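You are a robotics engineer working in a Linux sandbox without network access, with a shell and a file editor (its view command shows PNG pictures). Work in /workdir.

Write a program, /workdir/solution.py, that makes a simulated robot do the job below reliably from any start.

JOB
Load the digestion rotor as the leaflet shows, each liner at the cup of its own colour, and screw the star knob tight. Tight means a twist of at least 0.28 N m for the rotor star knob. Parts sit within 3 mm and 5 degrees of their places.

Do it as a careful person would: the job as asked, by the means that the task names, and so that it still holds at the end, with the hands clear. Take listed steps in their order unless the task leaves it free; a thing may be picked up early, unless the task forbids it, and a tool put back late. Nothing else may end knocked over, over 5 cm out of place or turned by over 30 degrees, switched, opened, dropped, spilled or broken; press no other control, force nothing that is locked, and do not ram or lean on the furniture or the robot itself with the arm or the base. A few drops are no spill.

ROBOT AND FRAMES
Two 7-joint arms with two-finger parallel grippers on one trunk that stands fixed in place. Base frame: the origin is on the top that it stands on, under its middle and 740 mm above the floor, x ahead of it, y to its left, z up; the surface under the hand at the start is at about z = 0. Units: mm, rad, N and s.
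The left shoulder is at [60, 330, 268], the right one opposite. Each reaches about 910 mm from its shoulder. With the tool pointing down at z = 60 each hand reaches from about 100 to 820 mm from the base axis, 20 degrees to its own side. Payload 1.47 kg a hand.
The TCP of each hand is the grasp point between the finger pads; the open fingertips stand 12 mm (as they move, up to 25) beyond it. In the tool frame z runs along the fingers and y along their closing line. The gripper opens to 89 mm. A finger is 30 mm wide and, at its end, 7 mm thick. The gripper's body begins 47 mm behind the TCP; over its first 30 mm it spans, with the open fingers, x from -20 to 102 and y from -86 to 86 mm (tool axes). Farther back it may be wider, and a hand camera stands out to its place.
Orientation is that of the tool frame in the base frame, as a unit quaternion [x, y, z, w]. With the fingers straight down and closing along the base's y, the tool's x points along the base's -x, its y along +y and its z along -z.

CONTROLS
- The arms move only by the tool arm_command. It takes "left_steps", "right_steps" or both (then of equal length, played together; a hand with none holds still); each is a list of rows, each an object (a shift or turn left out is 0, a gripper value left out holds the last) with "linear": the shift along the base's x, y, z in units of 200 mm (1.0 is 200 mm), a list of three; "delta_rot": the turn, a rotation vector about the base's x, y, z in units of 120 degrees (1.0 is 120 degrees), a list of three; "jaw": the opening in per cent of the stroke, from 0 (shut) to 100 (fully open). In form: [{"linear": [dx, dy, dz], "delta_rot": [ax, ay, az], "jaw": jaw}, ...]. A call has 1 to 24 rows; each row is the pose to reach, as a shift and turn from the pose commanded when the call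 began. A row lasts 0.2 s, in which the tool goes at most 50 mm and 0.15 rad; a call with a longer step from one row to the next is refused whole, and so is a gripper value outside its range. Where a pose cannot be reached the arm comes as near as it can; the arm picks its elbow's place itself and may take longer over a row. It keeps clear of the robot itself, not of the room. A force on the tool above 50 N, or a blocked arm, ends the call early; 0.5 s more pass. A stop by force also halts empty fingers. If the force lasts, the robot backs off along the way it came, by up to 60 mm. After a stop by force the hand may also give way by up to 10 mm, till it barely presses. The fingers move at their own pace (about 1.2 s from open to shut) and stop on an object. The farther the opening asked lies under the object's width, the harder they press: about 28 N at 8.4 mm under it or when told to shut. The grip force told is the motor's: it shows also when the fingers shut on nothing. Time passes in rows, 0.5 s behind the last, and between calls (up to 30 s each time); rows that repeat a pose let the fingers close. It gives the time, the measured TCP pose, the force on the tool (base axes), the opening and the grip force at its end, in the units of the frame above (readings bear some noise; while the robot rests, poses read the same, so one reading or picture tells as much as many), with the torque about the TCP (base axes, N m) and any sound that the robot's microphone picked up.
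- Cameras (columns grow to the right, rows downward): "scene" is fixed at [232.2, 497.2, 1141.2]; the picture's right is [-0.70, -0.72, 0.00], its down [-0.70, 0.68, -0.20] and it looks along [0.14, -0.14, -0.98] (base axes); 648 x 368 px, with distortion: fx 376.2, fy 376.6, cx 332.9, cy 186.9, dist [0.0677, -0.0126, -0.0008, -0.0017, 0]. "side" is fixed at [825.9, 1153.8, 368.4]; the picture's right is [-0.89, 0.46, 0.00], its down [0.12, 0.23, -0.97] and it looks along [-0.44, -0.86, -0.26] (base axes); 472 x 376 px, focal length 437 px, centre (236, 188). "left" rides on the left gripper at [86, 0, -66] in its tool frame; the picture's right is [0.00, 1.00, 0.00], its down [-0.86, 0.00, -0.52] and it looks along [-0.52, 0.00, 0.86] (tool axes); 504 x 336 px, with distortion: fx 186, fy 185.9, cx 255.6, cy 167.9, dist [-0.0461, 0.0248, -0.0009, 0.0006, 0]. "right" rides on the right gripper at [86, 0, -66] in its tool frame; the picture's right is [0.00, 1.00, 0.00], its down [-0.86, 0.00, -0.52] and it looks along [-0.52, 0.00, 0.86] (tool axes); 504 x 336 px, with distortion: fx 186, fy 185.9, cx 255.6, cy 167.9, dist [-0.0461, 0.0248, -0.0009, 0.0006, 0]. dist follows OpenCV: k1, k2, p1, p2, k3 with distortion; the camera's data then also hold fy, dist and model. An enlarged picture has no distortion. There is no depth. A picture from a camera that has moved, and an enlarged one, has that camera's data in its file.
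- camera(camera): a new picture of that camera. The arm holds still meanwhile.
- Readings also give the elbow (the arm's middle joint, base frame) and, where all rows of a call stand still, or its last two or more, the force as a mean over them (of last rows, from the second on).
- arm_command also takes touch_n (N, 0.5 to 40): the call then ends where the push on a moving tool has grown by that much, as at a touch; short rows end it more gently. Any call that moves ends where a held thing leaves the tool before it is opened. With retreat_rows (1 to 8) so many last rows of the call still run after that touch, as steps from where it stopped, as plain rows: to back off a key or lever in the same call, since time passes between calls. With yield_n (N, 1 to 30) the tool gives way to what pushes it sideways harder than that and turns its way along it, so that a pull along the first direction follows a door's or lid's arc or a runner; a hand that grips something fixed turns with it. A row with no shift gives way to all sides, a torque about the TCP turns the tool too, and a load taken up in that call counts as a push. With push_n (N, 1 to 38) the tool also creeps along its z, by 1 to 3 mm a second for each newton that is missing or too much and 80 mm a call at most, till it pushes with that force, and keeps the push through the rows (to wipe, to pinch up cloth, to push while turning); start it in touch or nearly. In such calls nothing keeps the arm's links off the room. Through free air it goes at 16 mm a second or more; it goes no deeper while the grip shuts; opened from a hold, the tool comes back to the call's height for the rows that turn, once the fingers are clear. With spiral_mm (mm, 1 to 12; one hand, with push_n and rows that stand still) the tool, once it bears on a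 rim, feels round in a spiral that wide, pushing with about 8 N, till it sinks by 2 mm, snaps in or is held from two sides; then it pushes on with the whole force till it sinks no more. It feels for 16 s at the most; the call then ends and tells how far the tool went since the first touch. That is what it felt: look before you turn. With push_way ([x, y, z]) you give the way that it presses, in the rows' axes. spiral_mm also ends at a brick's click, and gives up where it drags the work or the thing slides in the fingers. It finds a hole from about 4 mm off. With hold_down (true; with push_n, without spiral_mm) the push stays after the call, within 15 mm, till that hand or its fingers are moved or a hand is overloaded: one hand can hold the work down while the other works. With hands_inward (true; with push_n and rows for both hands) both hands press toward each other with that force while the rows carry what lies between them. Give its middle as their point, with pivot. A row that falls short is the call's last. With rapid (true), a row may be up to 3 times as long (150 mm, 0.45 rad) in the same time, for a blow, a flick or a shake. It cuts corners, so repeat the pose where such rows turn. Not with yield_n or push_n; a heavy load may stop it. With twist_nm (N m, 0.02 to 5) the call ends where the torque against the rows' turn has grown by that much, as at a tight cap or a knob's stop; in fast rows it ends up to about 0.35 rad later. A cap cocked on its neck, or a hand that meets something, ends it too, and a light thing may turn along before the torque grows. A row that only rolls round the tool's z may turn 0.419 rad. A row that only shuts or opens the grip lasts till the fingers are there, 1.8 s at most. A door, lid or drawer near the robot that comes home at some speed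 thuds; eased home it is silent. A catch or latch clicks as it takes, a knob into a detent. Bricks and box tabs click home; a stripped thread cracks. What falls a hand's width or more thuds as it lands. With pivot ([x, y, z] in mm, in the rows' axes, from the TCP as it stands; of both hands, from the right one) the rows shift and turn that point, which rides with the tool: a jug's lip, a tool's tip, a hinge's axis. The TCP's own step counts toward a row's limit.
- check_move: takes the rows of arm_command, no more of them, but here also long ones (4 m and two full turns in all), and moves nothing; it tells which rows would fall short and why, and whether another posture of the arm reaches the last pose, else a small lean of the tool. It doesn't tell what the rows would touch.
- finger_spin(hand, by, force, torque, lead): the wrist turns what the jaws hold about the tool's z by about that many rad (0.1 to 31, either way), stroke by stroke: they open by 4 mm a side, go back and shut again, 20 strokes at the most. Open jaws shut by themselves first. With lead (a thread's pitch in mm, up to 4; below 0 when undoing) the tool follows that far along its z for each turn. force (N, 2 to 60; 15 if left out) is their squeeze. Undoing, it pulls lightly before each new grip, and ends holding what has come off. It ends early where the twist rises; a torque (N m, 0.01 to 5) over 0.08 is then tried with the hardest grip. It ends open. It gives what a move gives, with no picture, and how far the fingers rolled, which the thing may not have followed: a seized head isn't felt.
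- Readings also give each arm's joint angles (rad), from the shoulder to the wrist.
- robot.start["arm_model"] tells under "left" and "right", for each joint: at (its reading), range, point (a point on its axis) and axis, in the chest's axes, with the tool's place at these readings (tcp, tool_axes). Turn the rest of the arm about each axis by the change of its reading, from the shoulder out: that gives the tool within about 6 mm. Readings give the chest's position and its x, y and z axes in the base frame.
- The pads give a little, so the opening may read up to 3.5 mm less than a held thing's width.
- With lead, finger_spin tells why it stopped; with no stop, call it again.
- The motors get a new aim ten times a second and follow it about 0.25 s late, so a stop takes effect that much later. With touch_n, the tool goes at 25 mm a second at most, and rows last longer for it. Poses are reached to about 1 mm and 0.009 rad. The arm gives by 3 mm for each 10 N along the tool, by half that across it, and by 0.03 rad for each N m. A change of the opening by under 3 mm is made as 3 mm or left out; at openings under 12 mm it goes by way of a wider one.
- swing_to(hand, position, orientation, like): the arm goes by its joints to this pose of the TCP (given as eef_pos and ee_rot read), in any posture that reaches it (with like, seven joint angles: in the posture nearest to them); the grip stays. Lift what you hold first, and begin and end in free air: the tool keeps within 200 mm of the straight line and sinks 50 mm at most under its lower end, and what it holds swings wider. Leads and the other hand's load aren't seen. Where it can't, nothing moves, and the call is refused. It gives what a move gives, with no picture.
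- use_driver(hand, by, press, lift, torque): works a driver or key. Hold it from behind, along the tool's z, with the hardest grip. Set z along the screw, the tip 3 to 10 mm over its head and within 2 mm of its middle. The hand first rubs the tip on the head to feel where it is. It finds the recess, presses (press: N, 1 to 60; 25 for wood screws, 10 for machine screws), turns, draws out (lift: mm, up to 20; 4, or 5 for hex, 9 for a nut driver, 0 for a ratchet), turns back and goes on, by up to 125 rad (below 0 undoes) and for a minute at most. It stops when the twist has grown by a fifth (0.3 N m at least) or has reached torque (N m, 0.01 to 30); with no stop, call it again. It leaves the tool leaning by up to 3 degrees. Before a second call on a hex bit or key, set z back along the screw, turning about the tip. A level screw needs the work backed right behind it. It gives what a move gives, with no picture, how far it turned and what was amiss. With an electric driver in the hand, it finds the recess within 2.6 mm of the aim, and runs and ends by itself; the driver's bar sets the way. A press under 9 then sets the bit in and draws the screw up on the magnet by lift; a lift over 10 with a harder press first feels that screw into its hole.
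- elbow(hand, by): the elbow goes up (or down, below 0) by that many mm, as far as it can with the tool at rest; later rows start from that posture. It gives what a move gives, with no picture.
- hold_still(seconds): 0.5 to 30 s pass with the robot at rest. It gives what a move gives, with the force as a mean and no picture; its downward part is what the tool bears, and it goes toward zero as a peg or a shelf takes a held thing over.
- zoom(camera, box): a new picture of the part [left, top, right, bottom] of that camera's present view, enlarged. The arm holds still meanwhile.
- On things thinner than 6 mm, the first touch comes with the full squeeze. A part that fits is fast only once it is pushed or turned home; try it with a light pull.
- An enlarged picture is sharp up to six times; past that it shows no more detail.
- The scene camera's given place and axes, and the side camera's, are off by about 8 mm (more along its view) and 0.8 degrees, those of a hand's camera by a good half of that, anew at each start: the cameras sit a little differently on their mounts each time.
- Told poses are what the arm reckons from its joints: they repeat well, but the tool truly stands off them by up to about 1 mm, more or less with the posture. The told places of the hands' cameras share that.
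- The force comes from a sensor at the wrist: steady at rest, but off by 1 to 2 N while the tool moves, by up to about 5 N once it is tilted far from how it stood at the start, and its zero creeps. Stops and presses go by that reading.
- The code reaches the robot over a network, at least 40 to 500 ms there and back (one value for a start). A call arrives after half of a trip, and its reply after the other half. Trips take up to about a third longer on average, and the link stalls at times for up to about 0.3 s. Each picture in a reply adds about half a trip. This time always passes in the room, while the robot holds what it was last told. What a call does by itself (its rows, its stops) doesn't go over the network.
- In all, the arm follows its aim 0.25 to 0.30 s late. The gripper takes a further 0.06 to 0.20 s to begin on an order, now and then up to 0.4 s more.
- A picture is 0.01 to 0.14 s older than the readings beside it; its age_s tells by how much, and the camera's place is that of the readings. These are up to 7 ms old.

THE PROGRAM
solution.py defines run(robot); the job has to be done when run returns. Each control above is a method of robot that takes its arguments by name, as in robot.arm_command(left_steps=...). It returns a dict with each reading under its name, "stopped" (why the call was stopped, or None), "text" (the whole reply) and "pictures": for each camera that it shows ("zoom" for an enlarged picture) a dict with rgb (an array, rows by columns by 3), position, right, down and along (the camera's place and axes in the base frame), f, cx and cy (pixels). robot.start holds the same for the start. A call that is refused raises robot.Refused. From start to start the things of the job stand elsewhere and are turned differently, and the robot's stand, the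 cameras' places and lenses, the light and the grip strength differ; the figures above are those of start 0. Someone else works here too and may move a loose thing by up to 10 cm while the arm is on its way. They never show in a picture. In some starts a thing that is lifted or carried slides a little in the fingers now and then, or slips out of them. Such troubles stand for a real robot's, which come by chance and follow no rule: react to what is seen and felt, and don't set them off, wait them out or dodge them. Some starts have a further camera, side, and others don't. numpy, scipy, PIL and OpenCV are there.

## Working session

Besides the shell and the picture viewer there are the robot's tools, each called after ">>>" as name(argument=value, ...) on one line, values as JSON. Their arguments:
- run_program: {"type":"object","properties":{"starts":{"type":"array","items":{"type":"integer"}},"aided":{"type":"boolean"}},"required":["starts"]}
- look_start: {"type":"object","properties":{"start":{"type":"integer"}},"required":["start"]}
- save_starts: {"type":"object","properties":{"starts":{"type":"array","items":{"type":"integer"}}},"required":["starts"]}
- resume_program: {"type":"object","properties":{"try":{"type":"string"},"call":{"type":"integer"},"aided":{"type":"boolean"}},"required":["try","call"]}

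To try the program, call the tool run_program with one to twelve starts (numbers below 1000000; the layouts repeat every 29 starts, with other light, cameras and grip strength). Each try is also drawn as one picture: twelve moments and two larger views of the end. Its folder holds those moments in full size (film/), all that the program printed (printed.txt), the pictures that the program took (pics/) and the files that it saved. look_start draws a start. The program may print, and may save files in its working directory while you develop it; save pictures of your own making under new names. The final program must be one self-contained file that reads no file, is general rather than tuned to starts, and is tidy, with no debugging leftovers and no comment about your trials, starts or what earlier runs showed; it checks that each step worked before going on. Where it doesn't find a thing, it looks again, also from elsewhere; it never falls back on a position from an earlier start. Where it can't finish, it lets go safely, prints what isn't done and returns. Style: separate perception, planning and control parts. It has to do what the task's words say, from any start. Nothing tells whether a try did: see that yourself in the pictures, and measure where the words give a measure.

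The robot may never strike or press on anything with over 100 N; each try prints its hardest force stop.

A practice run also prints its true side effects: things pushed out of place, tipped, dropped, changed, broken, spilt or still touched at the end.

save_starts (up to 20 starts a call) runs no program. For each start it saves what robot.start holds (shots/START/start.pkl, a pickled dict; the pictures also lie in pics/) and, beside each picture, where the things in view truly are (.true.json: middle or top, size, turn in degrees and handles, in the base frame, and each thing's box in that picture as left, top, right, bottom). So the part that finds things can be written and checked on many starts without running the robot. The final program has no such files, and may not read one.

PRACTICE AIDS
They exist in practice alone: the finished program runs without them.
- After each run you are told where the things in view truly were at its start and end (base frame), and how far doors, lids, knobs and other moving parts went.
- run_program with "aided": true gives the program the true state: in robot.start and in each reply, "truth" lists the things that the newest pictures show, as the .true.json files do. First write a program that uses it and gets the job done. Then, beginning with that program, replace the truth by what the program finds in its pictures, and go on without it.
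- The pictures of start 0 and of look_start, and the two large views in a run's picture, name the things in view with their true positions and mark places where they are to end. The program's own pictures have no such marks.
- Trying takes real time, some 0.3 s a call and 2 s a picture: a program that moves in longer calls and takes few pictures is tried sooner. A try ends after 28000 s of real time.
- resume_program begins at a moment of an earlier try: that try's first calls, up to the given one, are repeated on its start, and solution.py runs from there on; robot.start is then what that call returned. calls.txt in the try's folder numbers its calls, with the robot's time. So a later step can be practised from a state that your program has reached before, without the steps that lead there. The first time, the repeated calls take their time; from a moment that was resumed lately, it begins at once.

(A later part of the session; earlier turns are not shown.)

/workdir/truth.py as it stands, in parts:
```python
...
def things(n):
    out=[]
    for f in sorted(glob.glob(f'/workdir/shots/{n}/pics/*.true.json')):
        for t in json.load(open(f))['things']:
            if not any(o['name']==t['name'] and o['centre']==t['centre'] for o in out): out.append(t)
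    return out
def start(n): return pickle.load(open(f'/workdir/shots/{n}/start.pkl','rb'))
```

```bash
cd /workdir && cat src/b_perception.py
```

```text
# ======================================================================================
# Perception
# ======================================================================================

class Picture:
    """A picture with its camera. `mount` is that camera's correction (turn, shift), shared by its pictures."""

    def __init__(self, shot, mount=None):
        self.rgb = shot["rgb"]
        self.size = np.array(self.rgb.shape[1::-1])
        self.mount = np.zeros(6) if mount is None else mount
        u, _, v = np.linalg.svd(np.column_stack([shot["right"], shot["down"], shot["along"]]))
        self.told = Pose(np.asarray(shot["position"], float), u @ v)
        self.focal = np.array([shot["f"], shot.get("fy", shot["f"])])
        self.centre = np.array([shot["cx"], shot["cy"]]) - 0.5
        self.dist = shot.get("dist")
        self._maps = {}

    @property
    def pose(self):
        return self.told @ Pose(self.mount[3:], spin(self.mount[:3]))

    def project(self, points):
        """Pixel places of points; what lies behind or far beside the camera lands outside the picture."""
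        pose = self.pose
        local = (points - pose.p) @ pose.R
        ray = local[..., :2] / np.maximum(local[..., 2:], 1e-3)
        if self.dist is not None:
            k1, k2, p1, p2, k3 = self.dist
            x, y = ray[..., 0], ray[..., 1]
            r2 = np.minimum(x * x + y * y, 3.0)
            gain = 1 + r2 * (k1 + r2 * (k2 + r2 * k3))
            ray = np.stack([x * gain + 2 * p1 * x * y + p2 * (r2 + 2 * x * x),
                            y * gain + 2 * p2 * x * y + p1 * (r2 + 2 * y * y)], axis=-1)
        return np.clip(ray * self.focal + self.centre, -3e4, 3e4)

    def inside(self, pixels, border=1.0):
        return np.all((pixels >= border) & (pixels <= self.size - 1 - border), axis=-1)

    def scale(self, point):
        """Pixels per mm at a point."""
        pose = self.pose
        return self.focal[0] / max((point - pose.p) @ pose.R[:, 2], 1.0)

    def smooth(self, sigma):
        """The picture, blurred by about sigma pixels, on a logarithmic scale."""
        key = "smooth", round(np.log2(max(sigma, 0.7)) * 2)
        if key not in self._maps:
            blurred = cv2.GaussianBlur(self.rgb.astype(np.float32), (0, 0), 2 ** (key[1] / 2))
            self._maps[key] = np.log(blurred + 20)
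        return self._maps[key]

    def edge_directions(self, sigma):
        """Per pixel, cosine and sine of twice the edge normal's angle, fading where there is only grain."""
        key = "edges", round(np.log2(max(sigma, 0.7)) * 2)
        if key not in self._maps:
            image = self.smooth(sigma)
            gx, gy = cv2.Scharr(image, -1, 1, 0) / 32, cv2.Scharr(image, -1, 0, 1) / 32
            xx, yy, xy = (gx * gx).sum(2), (gy * gy).sum(2), (gx * gy).sum(2)
            grain = max(6 * np.quantile((xx + yy)[::4, ::4], 0.35), (0.02 / 2 ** (key[1] / 2)) ** 2)
            self._maps[key] = np.dstack([xx - yy, 2 * xy]) / (xx + yy + grain)[..., None]
        return self._maps[key]

    def colour(self, points):
        """The median colour at these points, or None if most of them are out of view."""
        pixels = self.project(points)
        seen = self.inside(pixels)
        return np.median(sample(self.rgb, pixels[seen]), axis=0) if seen.mean() >= 0.5 else None


def sample(image, pixels):
    """Interpolated values of an image at pixel places of any shape; 0 outside."""
    flat = pixels.reshape(-1, 2).astype(np.float32)
    padded = np.concatenate([flat, np.zeros((-len(flat) % 512, 2), np.float32)]).reshape(-1, 512, 2)
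    values = cv2.remap(image, padded, None, cv2.INTER_LINEAR)
    return values.reshape(-1, *image.shape[2:])[:len(flat)].reshape(pixels.shape[:-1] + image.shape[2:])


def hue_and_saturation(rgb):
    hsv = cv2.cvtColor(np.asarray(rgb, np.float32).reshape(1, -1, 3) / 255, cv2.COLOR_RGB2HSV)
    hsv = hsv.reshape(np.shape(rgb))
    return hsv[..., 0], hsv[..., 1]


def hue_gaps(hue):
    """How far a hue lies from each of the four marking colours, in degrees."""
    return np.abs(wrap(np.asarray(hue)[..., None] - np.array(list(HUES.values())), 360.0))


# ---- The leaflet and the rotor, from afar ---------------------------------------------

LEAFLET_STEP = 12.0
LEAFLET_PRINT = (  # the dark patches of its face: across, up, half width, half height, darkness
    (-150, 172, 43, 24, 1.0), (-150, 205, 8, 25, 0.7), (-52, 170, 42, 22, 0.4), (-52, 205, 33, 26, 0.8),
    (50, 170, 40, 22, 0.4), (50, 205, 30, 26, 0.35), (152, 170, 37, 22, 0.4), (152, 205, 28, 26, 0.25),
    (-152, 42, 37, 30, 0.4), (-152, 88, 30, 14, 0.9), (-52, 22, 52, 16, 0.45), (-52, 76, 19, 15, 1.2),
    (52, 48, 46, 28, 1.0), (52, 85, 36, 34, 1.0), (152, 68, 45, 45, 1.1), (-70, 288, 135, 11, 0.5),
    (-17, 128, 12, 10, 1.0))


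def leaflet_pattern():
    """Sample places across and up the leaflet's face, and how light it is at each."""
    across = np.arange(-LEAFLET_WIDTH / 2, LEAFLET_WIDTH / 2 - 1, LEAFLET_STEP) + LEAFLET_STEP / 2
    up = np.arange(0, LEAFLET_LENGTH - 1, LEAFLET_STEP) + LEAFLET_STEP / 2
    light = np.zeros((len(up), len(across)))
    for u, v, half_u, half_v, darkness in LEAFLET_PRINT:
        reach = np.hypot((across[None] - u) / (half_u + 3), (up[:, None] - v) / (half_v + 3))
        light = np.minimum(light, -darkness * np.clip((1.15 - reach) / 0.4, 0, 1))
    return across, up, light


def leaflet_face(pose, across, up):
    """Points on the face of a leaflet whose x runs along its foot and whose y points to the wall."""
    slope = np.array([0.0, np.sin(LEAFLET_LEAN), np.cos(LEAFLET_LEAN)])
    return pose.place(up[:, None, None] * slope + across[None, :, None] * np.array([1.0, 0.0, 0.0]))


def leaflet_likeness(pictures, points, patterns, windows):
    """Evidence for each pattern (a column, with its window) in each set of face points (a row)."""
    total = 0.0
    for picture in pictures:
        pixels = picture.project(points)
        seen = picture.inside(pixels).astype(np.float32)
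        sigma = 4 * picture.focal[0] / max(picture.pose.p[2] - 100, 200)
        light = sample(picture.smooth(sigma)[..., 1].copy(), pixels) * seen
        count = np.maximum(seen @ windows, 1.0)
        light_sum, pattern_sum = light @ windows, seen @ patterns
        joint = light @ patterns - light_sum * pattern_sum / count
        light_spread = light ** 2 @ windows - light_sum ** 2 / count + count * 0.01
        pattern_spread = seen @ patterns ** 2 - pattern_sum ** 2 / count + 1.0
        total = total + np.maximum(joint, 0) ** 2 / (light_spread * pattern_spread) * count / windows.sum(0)
    return total


def refine_leaflet(pictures, guess):
    across, up, light = leaflet_pattern()
    pattern = light.reshape(-1, 1)

    def moved(x):
        return Pose(guess.p + [x[0], x[1], 0], turn(x[2] / 200) @ guess.R)

    def cost(x):
        points = leaflet_face(moved(x), across, up).reshape(1, -1, 3)
        return -leaflet_likeness(pictures, points, pattern, np.ones_like(pattern)).item()

    best = minimize(cost, np.zeros(3), method="Nelder-Mead",
                    options={"initial_simplex": np.vstack([np.zeros(3), 8 * np.eye(3)]), "xatol": 0.5, "fatol": 1e-3})
    return moved(best.x), -best.fun


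def find_leaflet(pictures):
    """The pose of the leaflet's foot and the evidence for it, searched all over the table."""
    across, up, light = leaflet_pattern()
    strip = np.arange(-900, 901, LEAFLET_STEP)
    shifts = len(strip) - len(across) + 1
    patterns, windows = np.zeros((2, len(up), len(strip), shifts), np.float32)
    for i in range(shifts):
        patterns[:, i:i + len(across), i], windows[:, i:i + len(across), i] = light, 1
    patterns, windows = patterns.reshape(-1, shifts), windows.reshape(-1, shifts)
    distances = np.arange(100, 850, 18.0)
    found = []
    for yaw in np.radians(np.arange(-180, 1, 6.0)):
        feet = [Pose(distance * turn(yaw)[:, 1], turn(yaw)) for distance in distances]
        points = np.array([leaflet_face(foot, strip, up).reshape(-1, 3) for foot in feet], np.float32)
        evidence = leaflet_likeness(pictures, points, patterns, windows)
        i, j = np.unravel_index(evidence.argmax(), evidence.shape)
        found.append((evidence[i, j], feet[i].shifted((strip[j] - across[0]) * feet[i].R[:, 0])))
    found.sort(key=lambda item: -item[0])
    return max((refine_leaflet(pictures, pose) for _, pose in found[:4]), key=lambda item: item[1])


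def table_grid(centre, reach, step, height):
    axis = np.arange(-reach, reach + step / 2, step)
    x, y = np.meshgrid(centre[0] + axis, centre[1] + axis)
    return np.dstack([x, y, np.full_like(x, height)])


def ring_kernel(step, *rings):
    """A filter that adds up the weighted means over rings, each given as (inner, outer, weight)."""
    half = int(max(ring[1] for ring in rings) / step) + 1
    radius = np.hypot(*np.mgrid[-half:half + 1, -half:half + 1]) * step
    kernel = np.zeros_like(radius)
    for inner, outer, weight in rings:
        cover = np.clip(np.minimum(radius - inner if inner else step, outer - radius) / step + 0.5, 0, 1)
        kernel += weight * cover / cover.sum()
    return kernel.astype(np.float32)


def find_rotor(picture, centre, reach):
    """The rotor, by its four coloured cups: its pose, their colours in turn, and a score up to 1."""
    step = 3.0 if reach > 150 else 1.5
    grid = table_grid(centre, reach + PLATE_RADIUS, step, CUP_TOP - 4)
    hue, saturation = hue_and_saturation(sample(picture.rgb, picture.project(grid)))
    members = np.clip((saturation[..., None] - 0.22) / 0.2, 0, 1) * np.clip(2 - hue_gaps(hue) / [12, 10, 30, 20], 0, 1)
    kernel = ring_kernel(step, (CUP_INNER - 1, CUP_OUTER, 1.0), (0, 9, -0.5), (36, 42, -1.0))
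    rings = cv2.filter2D(members.astype(np.float32), -1, kernel)
    any_ring = np.maximum(rings.max(2), 0)
    best = (-1.0,)
    for yaw in np.radians(np.arange(0, 90, step)):
        offsets = np.rint(CUP_CIRCLE / step * toward(yaw + np.arange(4) * np.pi / 2)[:, :2]).astype(int)
        total = sum(np.roll(any_ring, (-dy, -dx), (0, 1)) for dx, dy in offsets)
        row, column = np.unravel_index(total.argmax(), total.shape)
        if total[row, column] > best[0]:
            best = total[row, column], yaw, row, column, offsets
    _, yaw, row, column, offsets = best
    match = rings[(row + offsets[:, 1]) % len(rings), (column + offsets[:, 0]) % len(rings)]
    cups, colours = linear_sum_assignment(-match)
    pose = Pose.standing(*grid[row, column, :2], yaw=yaw)
    return pose, [list(HUES)[i] for i in colours], match[cups, colours].mean()
```

```bash
cd /workdir && cat src/c_outline.py; cat t_det.py
```

```text
# ---- Outlines, and their fit to a picture ---------------------------------------------

def arc(radius, z, count, centre=(0.0, 0.0), middle=0.0, span=2 * np.pi):
    """Points and tangents along a level arc."""
    angles = middle + ((np.arange(count) + 0.5) / count - 0.5) * span
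    return radius * toward(angles) + [centre[0], centre[1], z], toward(angles + np.pi / 2)


def flanks(radius, bottom, top, count, eye):
    """Points and tangents along the two silhouette lines of an upright cylinder."""
    aside = np.arccos(min(radius / max(np.hypot(eye[0], eye[1]), 1e-6), 1.0))
    feet = radius * toward(heading(eye) + np.array([aside, -aside]))
    points = (feet[:, None] + np.linspace(bottom, top, count)[:, None] * UP).reshape(-1, 3)
    return points, np.tile(UP, (len(points), 1))


def lobes(radius, depth, z, count):
    """Points and tangents round a five-lobed outline."""
    angles = np.arange(count) * 2 * np.pi / count
    radii = (radius + depth * np.cos(5 * angles))[:, None]
    tangents = radii * toward(angles + np.pi / 2) - 5 * depth * np.sin(5 * angles)[:, None] * toward(angles)
    return radii * toward(angles) + z * UP, tangents / np.linalg.norm(tangents, axis=1, keepdims=True)


def edges_of(kind, eye):
    """The edges of a thing in its own frame, for a camera at `eye`."""
    near = heading(eye)
    quarters = np.arange(4) * np.pi / 2
    if kind is SLEEVE:
        return [arc(20.0, 84, 48), arc(17.5, 84, 48), flanks(20.0, 6, 78, 12, eye), arc(20.0, 0, 14, middle=near, span=2.2)]
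    if kind is LINER:
        return [arc(16.0, 104, 44), arc(13.6, 104, 44), flanks(16.0, 10, 98, 12, eye),
                arc(16.0, 100.4, 10, middle=near, span=2.2), arc(16.0, 85.4, 10, middle=near, span=2.2),
                arc(15.6, 0, 10, middle=near, span=2.2)]
    if kind is LID:
        return [arc(17.6, 13, 48), arc(18.0, 8.5, 16, middle=near, span=2.4), arc(9.0, 13, 16, middle=near, span=2.6),
                arc(7.5, 28, 24), flanks(9.0, 14, 26, 6, eye)]
    if kind is CROSS:
        rings = [(angle, CUP_CIRCLE * toward(angle)) for angle in quarters]
        return ([arc(24.0, 30, 48), arc(5.4, 30, 24)] + [arc(9.7, 10, 16, centre) for _, centre in rings]
                + [arc(19.0, 10, 20, centre, angle, 4.6) for angle, centre in rings])
    if kind is KNOB:
        return [lobes(20.2, 1.7, 21.3, 80), lobes(4.9, 0.4, 21.3, 25)]
    cups = [(centre, heading(eye - centre)) for centre in CUP_CIRCLE * toward(quarters)]
    return ([arc(PLATE_RADIUS, PLATE_TOP, 60), arc(SPINDLE_TIP, SPINDLE_TOP, 24)]
            + [arc(CUP_OUTER, CUP_TOP, 24, centre, facing + np.pi, 3.5) for centre, facing in cups]
            + [arc(CUP_INNER, CUP_TOP, 24, centre, facing, 3.5) for centre, facing in cups])


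def hidden(points, eye, things, shrink=0.8):
    """Which points lie behind one of the things, seen from `eye`."""
    blocked = np.zeros(len(points), bool)
    for thing in things:
        back = thing.pose.inverse()
        start = back.place(points)
        ray = back.place(eye) - start
        rise = np.where(np.abs(ray[:, 2]) < 1e-6, 1e-6, ray[:, 2])
        for x, y, radius, bottom, top in thing.kind.solids:
            ends = (np.array([[bottom + shrink], [top - shrink]]) - start[:, 2]) / rise
            first, last = np.maximum(ends.min(0), 0), np.minimum(ends.max(0), 1)
            offset = start[:, :2] - [x, y]
            nearest = np.clip(-(offset * ray[:, :2]).sum(1) / ((ray[:, :2] ** 2).sum(1) + 1e-9), first, last)
            blocked |= (first < last) & (np.linalg.norm(offset + nearest[:, None] * ray[:, :2], axis=1) < radius - shrink)
    return blocked


def outline(picture, thing, others):
    """The edge points and tangents of a thing that the camera can see, in the thing's frame."""
    eye = picture.pose.p
    points, tangents = map(np.vstack, zip(*edges_of(thing.kind, thing.pose.inverse().place(eye))))
    visible = ~hidden(thing.pose.place(points), eye, [thing, *others])
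    return points[visible], tangents[visible]


def edge_normals(picture, pose, points, tangents):
    pixels = picture.project(pose.place(points))
    along = picture.project(pose.place(points + 0.2 * tangents)) - pixels
    along /= np.linalg.norm(along, axis=1, keepdims=True) + 1e-9
    return pixels, np.column_stack([-along[:, 1], along[:, 0]])


def outline_scores(picture, thing, others, shifts, step):
    """How well the picture's edges follow the thing's outline, up to 1, for each shift of the thing."""
    points, tangents = outline(picture, thing, others)
    if len(points) < 20:
        return np.zeros(len(shifts))
    _, normals = edge_normals(picture, thing.pose, points, tangents)
    doubled = np.column_stack([normals[:, 0] ** 2 - normals[:, 1] ** 2, 2 * normals[:, 0] * normals[:, 1]])
    field_ = picture.edge_directions(0.5 * step * picture.scale(thing.pose.place(points.mean(0))))
    found = sample(field_, picture.project(thing.pose.place(points)[None] + shifts[:, None]))
    return (found * doubled).sum(2).mean(1)


def slide_to_fit(picture, thing, others, reach, step, turns=(np.eye(3),), axes=np.eye(3)[:2]):
    """The best place of a thing among shifts along two axes and turns about its top."""
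    steps = np.arange(-round(reach / step), round(reach / step) + 1) * step
    shifts = np.array(list(itertools.product(steps, steps))) @ axes
    top = thing.pose.place(thing.kind.height * UP)
    best = replace(thing, score=-1.0)
    for rotation in turns:
        turned = replace(thing, pose=Pose(top + rotation @ (thing.pose.p - top), rotation @ thing.pose.R))
        scores = outline_scores(picture, turned, others, shifts, step)
        if scores.max() > best.score:
            best = replace(turned, pose=turned.pose.shifted(shifts[scores.argmax()]), score=float(scores.max()))
    return best


def settle(picture, thing, others, reach, any_yaw=False):
    """The place of a standing thing to about half a mm, from a guess within `reach`."""
    yaws = [0.0]
    if thing.kind.period:
        yaws = np.arange(0, thing.kind.period, 0.1) if any_yaw else np.linspace(-0.1, 0.1, 5)
    thing = slide_to_fit(picture, thing, others, reach, 1.5, [turn(yaw) for yaw in yaws])
    yaws = np.linspace(-0.06, 0.06, 7) if thing.kind.period else [0.0]
    return slide_to_fit(picture, thing, others, 1.5, 0.5, [turn(yaw) for yaw in yaws])


def nearest_edges(picture, thing, others, width):
    """Outline points, each with the strongest edge within `width` mm of it, its normal, and pixels per mm."""
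    points, tangents = outline(picture, thing, others)
    pixels, normals = edge_normals(picture, thing.pose, points, tangents)
    scale = picture.scale(thing.pose.place(thing.kind.height / 2 * UP))
    half = max(round(width * scale), 2) + 1
    across = np.arange(-half, half + 0.1, 0.5)
    profiles = sample(picture.smooth(0.8), pixels[:, None] + across[None, :, None] * normals[:, None])
    slopes = np.linalg.norm(profiles[:, 2:] - profiles[:, :-2], axis=2)
    peak, rows = slopes[:, 1:-1].argmax(1) + 1, np.arange(len(points))
    before, at, after = slopes[rows, peak - 1], slopes[rows, peak], slopes[rows, peak + 1]
    offsets = across[peak + 1] + 0.25 * (before - after) / np.minimum(before - 2 * at + after, -1e-9)
    good = picture.inside(pixels, half + 1) & (at >= before) & (at >= after) & (at > 0.025)
    return points[good], (pixels + offsets[:, None] * normals)[good], normals[good], scale


def robust_solve(residuals, x, slack, softness, rounds):
    """Gauss-Newton steps on residuals in mm with outliers played down; x is drawn to 0 by its slack."""
    for _ in range(rounds):
        r = residuals(x)
        if len(r) < 12:
            break
        jacobian = np.column_stack([(residuals(x + delta) - r) / 1e-4 for delta in 1e-4 * np.eye(len(x))])
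        weights = 3.0 / (1 + (r / softness) ** 2)
        weighted = jacobian.T * weights
        x = x - np.linalg.solve(weighted @ jacobian + np.diag(slack ** -2), weighted @ r + x / slack ** 2)
    return x


STANDING = np.array([1e-4, 1e-4, 0.3, 20.0, 20.0, 0.5])   # how far a pose may turn and shift, in its own axes
LEANING = np.array([0.02, 0.02, 0.3, 20.0, 20.0, 1.0])
HELD = np.array([0.03, 0.03, 0.3, 20.0, 20.0, 20.0])
MOUNT_SLACK = np.array([0.01, 0.01, 0.01, 5.0, 5.0, 10.0])


def nudged(pose, x):
    return pose @ Pose(x[3:6], spin(x[:3]))


def fit_pose(picture, thing, others, slack):
    """The pose of a thing to a fraction of a pixel, from a guess within a mm."""
    x = np.zeros(6)
    for width in (1.2, 0.8, 0.5, 0.4):
        points, edges, normals, scale = nearest_edges(picture, replace(thing, pose=nudged(thing.pose, x)), others, width)

        def residuals(x):
            return ((picture.project(nudged(thing.pose, x).place(points)) - edges) * normals).sum(1) / scale

        x = robust_solve(residuals, x, slack, max(width / 3, 0.4 / scale), 2)
    thing = replace(thing, pose=nudged(thing.pose, x))
    return replace(thing, score=float(outline_scores(picture, thing, others, np.zeros((1, 3)), 0.5)[0]))


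def fit_mount(sightings, others, thing_slack):
    """Corrects a camera's mount from pictures of one standing thing, each with the thing as it appears in it."""
    pictures = [picture for picture, _ in sightings]
    mount, first = pictures[0].mount, sightings[0][1]
    matches = [nearest_edges(picture, thing, others, 0.8) for picture, thing in sightings]
    x = np.concatenate([np.zeros(6), mount])
    slack = np.concatenate([thing_slack, MOUNT_SLACK])

    def residuals(x):
        mount[:] = x[6:]
        pose = nudged(first.pose, x)
        return np.concatenate([((picture.project(pose.place(points)) - edges) * normals).sum(1) / scale
                               for picture, (points, edges, normals, scale) in zip(pictures, matches)])

    for softness in (20.0, 2.0, 0.5):
        x = robust_solve(residuals, x, slack, softness, 2)
    for width in (0.9, 0.6, 0.5):
        mount[:] = x[6:]
        thing = replace(first, pose=nudged(first.pose, x))
        matches = [nearest_edges(picture, thing, others, width) for picture in pictures]
        x = robust_solve(residuals, x, slack, width / 3, 2)
    misfit = float(np.median(np.abs(residuals(x))))
    return replace(first, pose=nudged(first.pose, x)), misfit


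# ---- Finding the loose parts ----------------------------------------------------------

DARK_MIDDLES = {  # each part shows a dark disc in a lighter ring: height, disc radius, ring radii, least contrast
    SLEEVE: (84, 15, 17.5, 21, 0.15), LINER: (104, 11, 13.5, 16.5, 0.1), LID: (19, 7, 12.5, 17, 0.2),
    KNOB: (18, 16, 26, 32, 0.25), CROSS: (25, 20, 34, 42, 0.12)}


def band_colour(picture, liner, others):
    """The colour of a liner's band, or None where the picture doesn't show it."""
    eye = picture.pose.p
    near = heading(liner.pose.inverse().place(eye))
    points = liner.pose.place(np.vstack([arc(16.0, z, 7, middle=near, span=1.2)[0] for z in (90, 93, 96)]))
    points = points[~hidden(points, eye, [liner, *others])]
    rgb = picture.colour(points) if len(points) > 10 else None
    if rgb is None:
        return None
    hue, saturation = hue_and_saturation(rgb)
    gaps = hue_gaps(hue)
    return list(HUES)[gaps.argmin()] if saturation > 0.38 and gaps.min() < 25 else None


def coloured_like(picture, thing):
    """Whether a thing's surfaces have the colours of its kind."""
    def shade(radius, z):
        rgb = picture.colour(thing.pose.place(arc(radius, z, 24)[0]))
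        return (np.nan,) * 3 if rgb is None else (*hue_and_saturation(rgb), rgb.mean() + 5)

    if thing.kind is SLEEVE:
        hue, saturation, _ = shade(18.7, 84)
        return 12 < hue < 48 and saturation > 0.3
    if thing.kind is LINER:
        _, saturation, light = shade(14.8, 104)
        return saturation < 0.33 and light > 1.1 * shade(10.5, 104)[2] and light > 0.85 * shade(24, 104)[2]
    if thing.kind is LID:
        _, saturation, light = shade(15.0, 13)
        return saturation < 0.33 and light > 1.5 * shade(4.0, 28)[2] and light > 0.8 * shade(26, 0)[2]
    if thing.kind is KNOB:
        _, saturation, light = shade(12.0, 21)
        return saturation < 0.35 and 1.35 * light < shade(33, 10)[2]
    hue, saturation, light = shade(15.0, 30)
    return 170 < hue < 250 and saturation > 0.1 and 1.15 * light < shade(85, 0)[2]


def find_parts(picture, kinds, centre, reach, others, could_stand):
    """Parts of these kinds that stand on the table round `centre`, best first."""
    step, found = 2.5, []
    light = picture.smooth(0.6 * picture.scale(np.array([centre[0], centre[1], 50.0]))).mean(2)
    for kind in kinds:
        height, disc, inner, outer, least = DARK_MIDDLES[kind]
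        grid = table_grid(centre, reach + outer, step, height)
        pixels = picture.project(grid)
        contrast = cv2.filter2D(sample(light, np.clip(pixels, 0, picture.size - 1)), -1,
                                ring_kernel(step, (0, disc, -1.0), (inner, outer, 1.0)))
        peaks = (contrast == cv2.dilate(contrast, np.ones((9, 9)))) & (contrast > least) & picture.inside(pixels, 4)
        spots, strengths = grid[peaks], contrast[peaks]
        plausible = could_stand(spots * [1, 1, 0]) & ~hidden(spots, picture.pose.p, others)
        plausible &= level_distance(spots, centre) <= reach
        for spot in spots[plausible][np.argsort(-strengths[plausible])][:25]:
            part = Thing(kind, Pose.standing(spot[0], spot[1]))
            part = settle(picture, part, others, 6.0 if kind in (CROSS, KNOB) else 4.5, any_yaw=True)
            if part.score > 0.2 and coloured_like(picture, part):
                found.append(part)
    found.sort(key=lambda part: -part.score)
    eye, distinct = picture.pose.p, []
    for part in found:
        if not hidden(part.pose.place([part.kind.height * 0.9 * UP]), eye, distinct, -3.0)[0]:
            distinct.append(replace(part, colour=band_colour(picture, part, others) if part.kind is LINER else None))
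    return distinct

from devlib import *
import time
tp={k.name:[] for k in KIT}; fp={k.name:[] for k in KIT}; miss=0; tot=0; t0=time.time()
for n in [i for i in range(0,40,2) if i!=24]:
    s=start(n); T=true_things(n); rotor=[t for t in T if t.kind is ROTOR][0]; L=true_leaflet(n); seen=set()
    def could(p):
        q=L.inverse().place(p)
        return (q[:,1]<170)&~((abs(q[:,0])<215)&(q[:,1]>-5))&(level_distance(p,rotor.pose.p)>100)&(level_distance(p,[0,0,0])>55)&(level_distance(p,[60,330,0])>70)&(level_distance(p,[60,-330,0])>70)
    for c in ('scene','left','right'):
        pic=Picture(s['pictures'][c]); F=find_parts(pic,KIT,rotor.pose.p,600,[rotor],could)
        for f in F:
            m=[t for t in T if t.kind is f.kind and level_distance(t.pose.p,f.pose.p)<30]
            (tp if m else fp)[f.kind.name].append(f.score)
            if m:
                seen.add(id(m[0]))
                if f.colour and f.colour!=m[0].colour: print('colour',n,c,f.colour,m[0].colour)
    miss+=14-len(seen)
print('missed',miss,'time',time.time()-t0)
for k in tp: print(k,len(tp[k]),np.quantile(tp[k],[0,.1,.5,.9]),'| false',len(fp[k]),np.sort(fp[k])[::-1][:12])
```

```bash
cd /workdir && cat explore_lib.py; cat kin_test.py; cat truth.py; cat sheet.py; ls runs/006_start0 runs/007_start0; python3 -c "
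from truth import *
s=start(0); print(s.keys()); print(s['arm_model']); print(things(0)[:3])"
```

```text
import numpy as np, cv2, pickle
from scipy.spatial.transform import Rotation as Rot
def down(yaw):
    # tool pointing down, tool x at heading yaw
    c,s=np.cos(yaw),np.sin(yaw)
    return np.array([[c,s,0],[s,-c,0],[0,0,-1.]])
def project(p,X):
    X=np.atleast_2d(X)-p['position']
    z=X@p['along']; x=X@p['right']/z; y=X@p['down']/z
    if 'dist' in p:
        k1,k2,p1,p2,k3=p['dist']; r2=x*x+y*y; g=1+k1*r2+k2*r2*r2+k3*r2**3
        x,y=x*g+2*p1*x*y+p2*(r2+2*x*x), y*g+p1*(r2+2*y*y)+2*p2*x*y
    return np.stack([p['f']*x+p['cx'],p.get('fy',p['f'])*y+p['cy']],-1)
class X:
    def __init__(s,robot):
        s.r=robot; s.last=robot.start; s.log=[]
    def pose(s,h): return np.array(s.last[h+'_eef_pos']),Rot.from_quat(s.last[h+'_ee_rot']).as_matrix()
    def rows(s,h,p,R=None,jaw=None,step=45,turn=None):
        p0,R0=s.pose(h); R=R0 if R is None else R
        d=np.array(p)-p0; rv=Rot.from_matrix(R@R0.T).as_rotvec()
        if turn is not None: rv=np.array([0,0,turn])
        n=int(max(1,np.ceil(np.linalg.norm(d)/step),np.ceil(np.linalg.norm(rv)/0.14)))
        out=[]
        for i in range(1,n+1):
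            row={'linear':list(d*i/n/200),'delta_rot':list(rv*i/n/np.radians(120))}
            if jaw is not None: row['jaw']=jaw
            out.append(row)
        return out
    def go(s,h,p,R=None,jaw=None,step=45,**k):
        for _ in range(4):
            rows=s.rows(h,p,R,jaw,step)
            s.last=s.r.arm_command(**{h+'_steps':rows[:24]},**k)
            if s.last['stopped']: print('STOP',s.last['stopped']); break
            if len(rows)<=24: break
        return s.last
    def jaw(s,h,j):
        s.last=s.r.arm_command(**{h+'_steps':[{'jaw':j}]}); return s.last
    def cam(s,c,name):
        r=s.r.camera(camera=c); p=r['pictures'][c]; s.keep(name,p,r); return p
    def keep(s,name,p,r):
        cv2.imwrite(name+'.png',p['rgb'][...,::-1]); pickle.dump((p,{k:v for k,v in s.last.items() if k!='pictures'},r.get('truth')),open(name+'.pkl','wb'))
    def zoom_at(s,c,ref,pts,name,pad=2):
        uv=project(ref,pts); h,w=ref['rgb'].shape[:2]
        box=[max(0,uv[:,0].min()-pad),max(0,uv[:,1].min()-pad),min(w,uv[:,0].max()+pad),min(h,uv[:,1].max()+pad)]
        r=s.r.zoom(camera=c,box=[int(round(b)) for b in box]); s.keep(name,r['pictures']['zoom'],r); return r['pictures']['zoom']
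def cube(c,hx,hy,hz):
    return np.array(c)+np.array([[i*hx,j*hy,k*hz] for i in(-1,1) for j in(-1,1) for k in(-1,1)])
from truth import *
from scipy.spatial.transform import Rotation as Rot
np.set_printoptions(precision=3,suppress=True)
def fk(m,q):
    R=np.eye(3); t=np.zeros(3); pts=[];axs=[]
    for a,p,w,qq in zip(m['at'],m['point'],m['axis'],q):
        p=np.array(p); w=np.array(w)/np.linalg.norm(w)
        pts.append(R@p+t); axs.append(R@w)
        Ri=Rot.from_rotvec(w*(qq-a)).as_matrix()
        t=R@(p-Ri@p)+t; R=R@Ri
    return R@np.array(m['tcp'])+t,R@np.array(m['tool_axes']).T,np.array(pts),np.array(axs)
for n in (0,10):
  s=start(n)
  for h in ('left','right'):
    p,R,pts,axs=fk(s['arm_model'][h],np.zeros(7)); print(h,p,R.round(2).tolist(),pts.round(1).tolist(),axs.round(2).tolist())
s=start(0); print(fk(s['arm_model']['left'],[-2.524, -1.304, 1.018, 1.826, 1.136, 2.005, 2.765])[0]+[0,0,268])
import json,glob,pickle,os
import numpy as np
def things(n):
    out=[]
    for f in sorted(glob.glob(f'/workdir/shots/{n}/pics/*.true.json')):
        for t in json.load(open(f))['things']:
            if not any(o['name']==t['name'] and o['centre']==t['centre'] for o in out): out.append(t)
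    return out
def start(n): return pickle.load(open(f'/workdir/shots/{n}/start.pkl','rb'))
import cv2,numpy as np,sys
def sheet(files,cols,out='/workdir/view/a.png',size=(504,336),gamma=1.0):
    ims=[]
    for f in files:
        im=cv2.imread(f) if isinstance(f,str) else f
        s=min(size[0]/im.shape[1],size[1]/im.shape[0])
        if abs(s-1)>0.02 or s<1: im=cv2.resize(im,None,fx=s,fy=s,interpolation=cv2.INTER_AREA)
        t=np.zeros((size[1],size[0],3),np.uint8); im=im[:size[1],:size[0]]; t[:im.shape[0],:im.shape[1]]=(255*(im/255.)**gamma).astype(np.uint8)
        if isinstance(f,str): cv2.putText(t,f.split('/')[-1][:-4],(4,14),0,.5,(255,0,255))
        ims.append(t)
    while len(ims)%cols: ims.append(ims[0]*0)
    cv2.imwrite(out,np.vstack([np.hstack(ims[i:i+cols]) for i in range(0,len(ims),cols)]))
if __name__=='__main__': sheet(sys.argv[3:],int(sys.argv[2]),'/workdir/view/'+sys.argv[1]+'.png')
runs/006_start0:
calls.txt
film
film.png
lid0.pkl
lid0.png
lid1.pkl
lid1.png
lid2.pkl
lid2.png
pics
printed.txt
rotorhi0.pkl
rotorhi0.png
rotorhi1.pkl
rotorhi1.png
rotorhi2.pkl
rotorhi2.png
rotorhi3.pkl
rotorhi3.png
rotorhi4.pkl
rotorhi4.png
rotorlo0.pkl
rotorlo0.png
rotorlo1.pkl
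rotorlo1.png
rotorlo2.pkl
rotorlo2.png
rotorlo3.pkl
rotorlo3.png
sleeve0.pkl
sleeve0.png
sleeve1.pkl
sleeve1.png
sleeve2.pkl
sleeve2.png
solution.py
spindle0.pkl
spindle0.png
spindle1.pkl
spindle1.png
spindle2.pkl
spindle2.png
spindle3.pkl
spindle3.png
wide0.pkl
wide0.png
wide1.pkl
wide1.png
wide2.pkl
wide2.png
wide3.pkl
wide3.png
wide4.pkl
wide4.png

runs/007_start0:
calls.txt
cross0.pkl
cross0.png
cross1.pkl
cross1.png
cross2.pkl
cross2.png
film
film.png
knob0.pkl
knob0.png
knob1.pkl
knob1.png
knob2.pkl
knob2.png
liner0.pkl
liner0.png
liner1.pkl
liner1.png
liner2.pkl
liner2.png
mast0.pkl
mast0.png
mast1.pkl
mast1.png
mastscene.pkl
mastscene.png
mastside.pkl
mastside.png
mastwide.pkl
mastwide.png
pics
printed.txt
side_cross.pkl
side_cross.png
side_knob.pkl
side_knob.png
side_lid.pkl
side_lid.png
side_liner.pkl
side_liner.png
side_rotor.pkl
side_rotor.png
side_sleeve.pkl
side_sleeve.png
solution.py
dict_keys(['stopped', 'text', 'time', 'left_eef_pos', 'left_ee_rot', 'left_contact_force', 'left_moment', 'left_finger_gap', 'left_finger_force', 'left_joint angles', 'left_elbow', 'right_eef_pos', 'right_ee_rot', 'right_contact_force', 'right_moment', 'right_finger_gap', 'right_finger_force', 'right_joint angles', 'right_elbow', 'chest position', 'chest axes', 'pictures', 'arm_model'])
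{'left': {'at': [-0.74473, -0.3941, 0.13945, 2.10626, 0.05428, 1.42663, 2.51868], 'range': [[-3.05433, 3.05433], [-2.02458, 2.05949], [-3.05433, 3.05433], [-0.05236, 3.15905], [-3.05433, 3.05433], [-1.65806, 3.10669], [-3.05433, 3.05433]], 'point': [[60.0, 330.0, 0.0], [60.0, 330.0, 0.0], [-22.7, 253.8, 270.6], [17.5, 280.9, 290.5], [304.1, 482.0, 317.7], [304.1, 482.0, 317.7], [365.8, 526.3, 220.7]], 'axis': [[0.0, 0.0, -1.0], [-0.6778, 0.7352, 0.0], [0.2823, 0.2602, -0.9234], [-0.5769, 0.8151, 0.0534], [-0.8033, -0.5779, 0.1442], [-0.5841, 0.8117, -0.0003], [0.0002, 0.0005, 1.0]], 'slides': [False, False, False, False, False, False, False], 'tcp': [365.8, 526.2, 70.9], 'tool_axes': [[-1.0, -0.0008, 0.0002], [-0.0008, 1.0, -0.0005], [-0.0002, -0.0005, -1.0]]}, 'right': {'at': [0.53931, 0.15987, 0.17314, 1.60186, -0.02793, 1.38213, -2.42583], 'range': [[-3.05433, 3.05433], [-2.02458, 2.05949], [-3.05433, 3.05433], [-0.05236, 3.15905], [-3.05433, 3.05433], [-1.65806, 3.10669], [-3.05433, 3.05433]], 'point': [[60.0, -330.0, 0.0], [60.0, -330.0, 0.0], [100.0, -306.0, 289.3], [139.2, -272.1, 281.1], [405.5, -43.5, 292.9], [405.5, -43.5, 292.9], [462.9, 6.4, 195.9]], 'axis': [[0.0, 0.0, 1.0], [-0.5135, 0.8581, 0.0], [0.1367, 0.0818, 0.9872], [-0.6518, 0.7579, 0.0274], [0.7414, 0.6444, -0.1875], [-0.656, 0.7548, 0.0], [0.0, 0.0, -1.0]], 'slides': [False, False, False, False, False, False, False], 'tcp': [462.9, 6.4, 46.1], 'tool_axes': [[-1.0, 0.0003, 0.0], [0.0003, 1.0, 0.0], [0.0, 0.0, -1.0]]}}
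[{'name': 'digestion rotor', 'centre': [406.0, 163.0, 84.0], 'size': [180.0, 180.0, 167.0], 'yaw': 47.0, 'tilt': 0, 'foot_top_z': [0.0, 167.0], 'box': [-11, 75, 136, 165]}, {'name': 'pressure sleeve', 'centre': [552.0, 249.0, 42.0], 'size': [40.0, 39.0, 84.0], 'yaw': -98.0, 'tilt': 0, 'foot_top_z': [0.0, 84.0], 'box': [123, 173, 159, 207]}, {'name': 'red banded liner', 'centre': [303.0, 27.0, 52.0], 'size': [32.0, 32.0, 104.0], 'yaw': 50.0, 'tilt': 0, 'foot_top_z': [0.0, 104.0], 'box': [-13, 61, -1, 78]}]
```

View /workdir/start0/pics/000_scene.png

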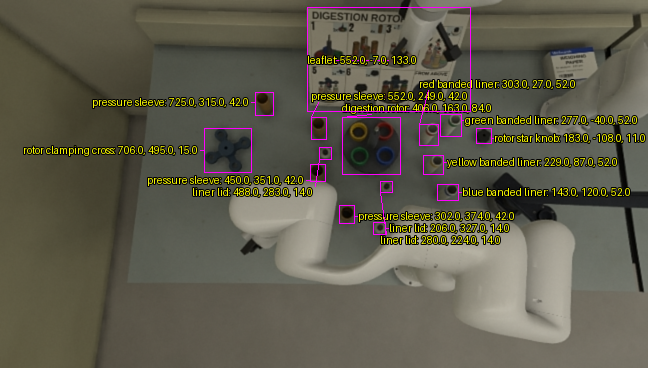

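View /workdir/start0/pics/000_side.png

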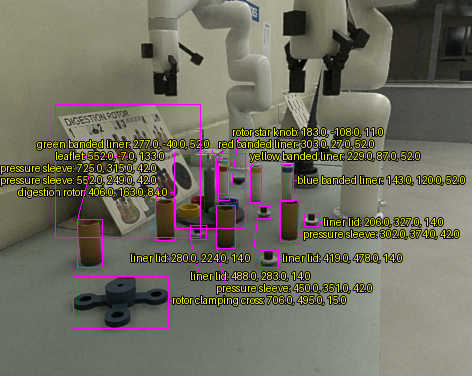

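```bash
cd /workdir && python3 sheet.py a 3 runs/006_start0/wide0.png runs/006_start0/wide1.png runs/006_start0/wide2.png runs/006_start0/wide3.png runs/007_start0/cross0.png runs/006_start0/rotorhi0.png; cat plot_layouts.py | head -40; cat runs/006_start0/calls.txt | head -20
```

```text
from truth import *
import cv2
S=0.27
def P(x,y): return (int(240-y*S),int(270-x*S))
tiles=[]
for n in range(29):
    m=n if n!=24 else None
    im=np.full((330,480,3),255,np.uint8)
    if m is not None:
        for y in (330,-330): cv2.circle(im,P(60,y),int(65*S),(150,150,150),-1)
        cv2.circle(im,P(0,0),int(50*S),(50,50,50),-1)
        for t in things(n):
            x,y,z=t['centre']; nm=t['name']
            if nm=='leaflet' or 'box' in nm:
                a=np.radians(t['yaw']); u=np.array([np.cos(a),np.sin(a)]); v=np.array([-u[1],u[0]])
                pts=[P(*(np.array([x,y])+u*i*t['size'][0]/2+v*j*t['size'][1]/2)) for i,j in ((1,1),(1,-1),(-1,-1),(-1,1))]
                cv2.polylines(im,[np.array(pts)],True,(0,0,0),1); continue
            col={'dig':(90,90,90),'pre':(30,100,170),'red':(0,0,255),'blu':(255,0,0),'gre':(0,170,0),'yel':(0,220,220),'lin':(200,150,200),'rot':(100,40,20)}[nm[:3]]
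            cv2.circle(im,P(x,y),int(t['size'][0]/2*S+.5),col,-1)
    cv2.putText(im,str(n),(5,20),0,.7,(0,0,0)); cv2.rectangle(im,(0,0),(479,329),(0,0,0))
    tiles.append(im)
tiles.append(tiles[0]*0)
cv2.imwrite('view/lay0.png',np.vstack([np.hstack(tiles[i:i+3]) for i in range(0,15,3)]))
cv2.imwrite('view/lay1.png',np.vstack([np.hstack(tiles[i:i+3]) for i in range(15,30,3)]))
1 1.9 s arm_command
2 3.1 s arm_command
3 5.2 s swing_to
4 6.5 s hold_still
5 6.8 s camera
6 7.2 s zoom
7 9.7 s swing_to
8 11.0 s hold_still
9 11.3 s camera
10 11.8 s zoom
11 14.1 s swing_to
12 15.4 s hold_still
13 15.7 s camera
14 16.1 s zoom
15 18.4 s swing_to
16 19.7 s hold_still
17 20.0 s camera
18 20.4 s zoom
19 22.9 s swing_to
20 24.1 s hold_still
```

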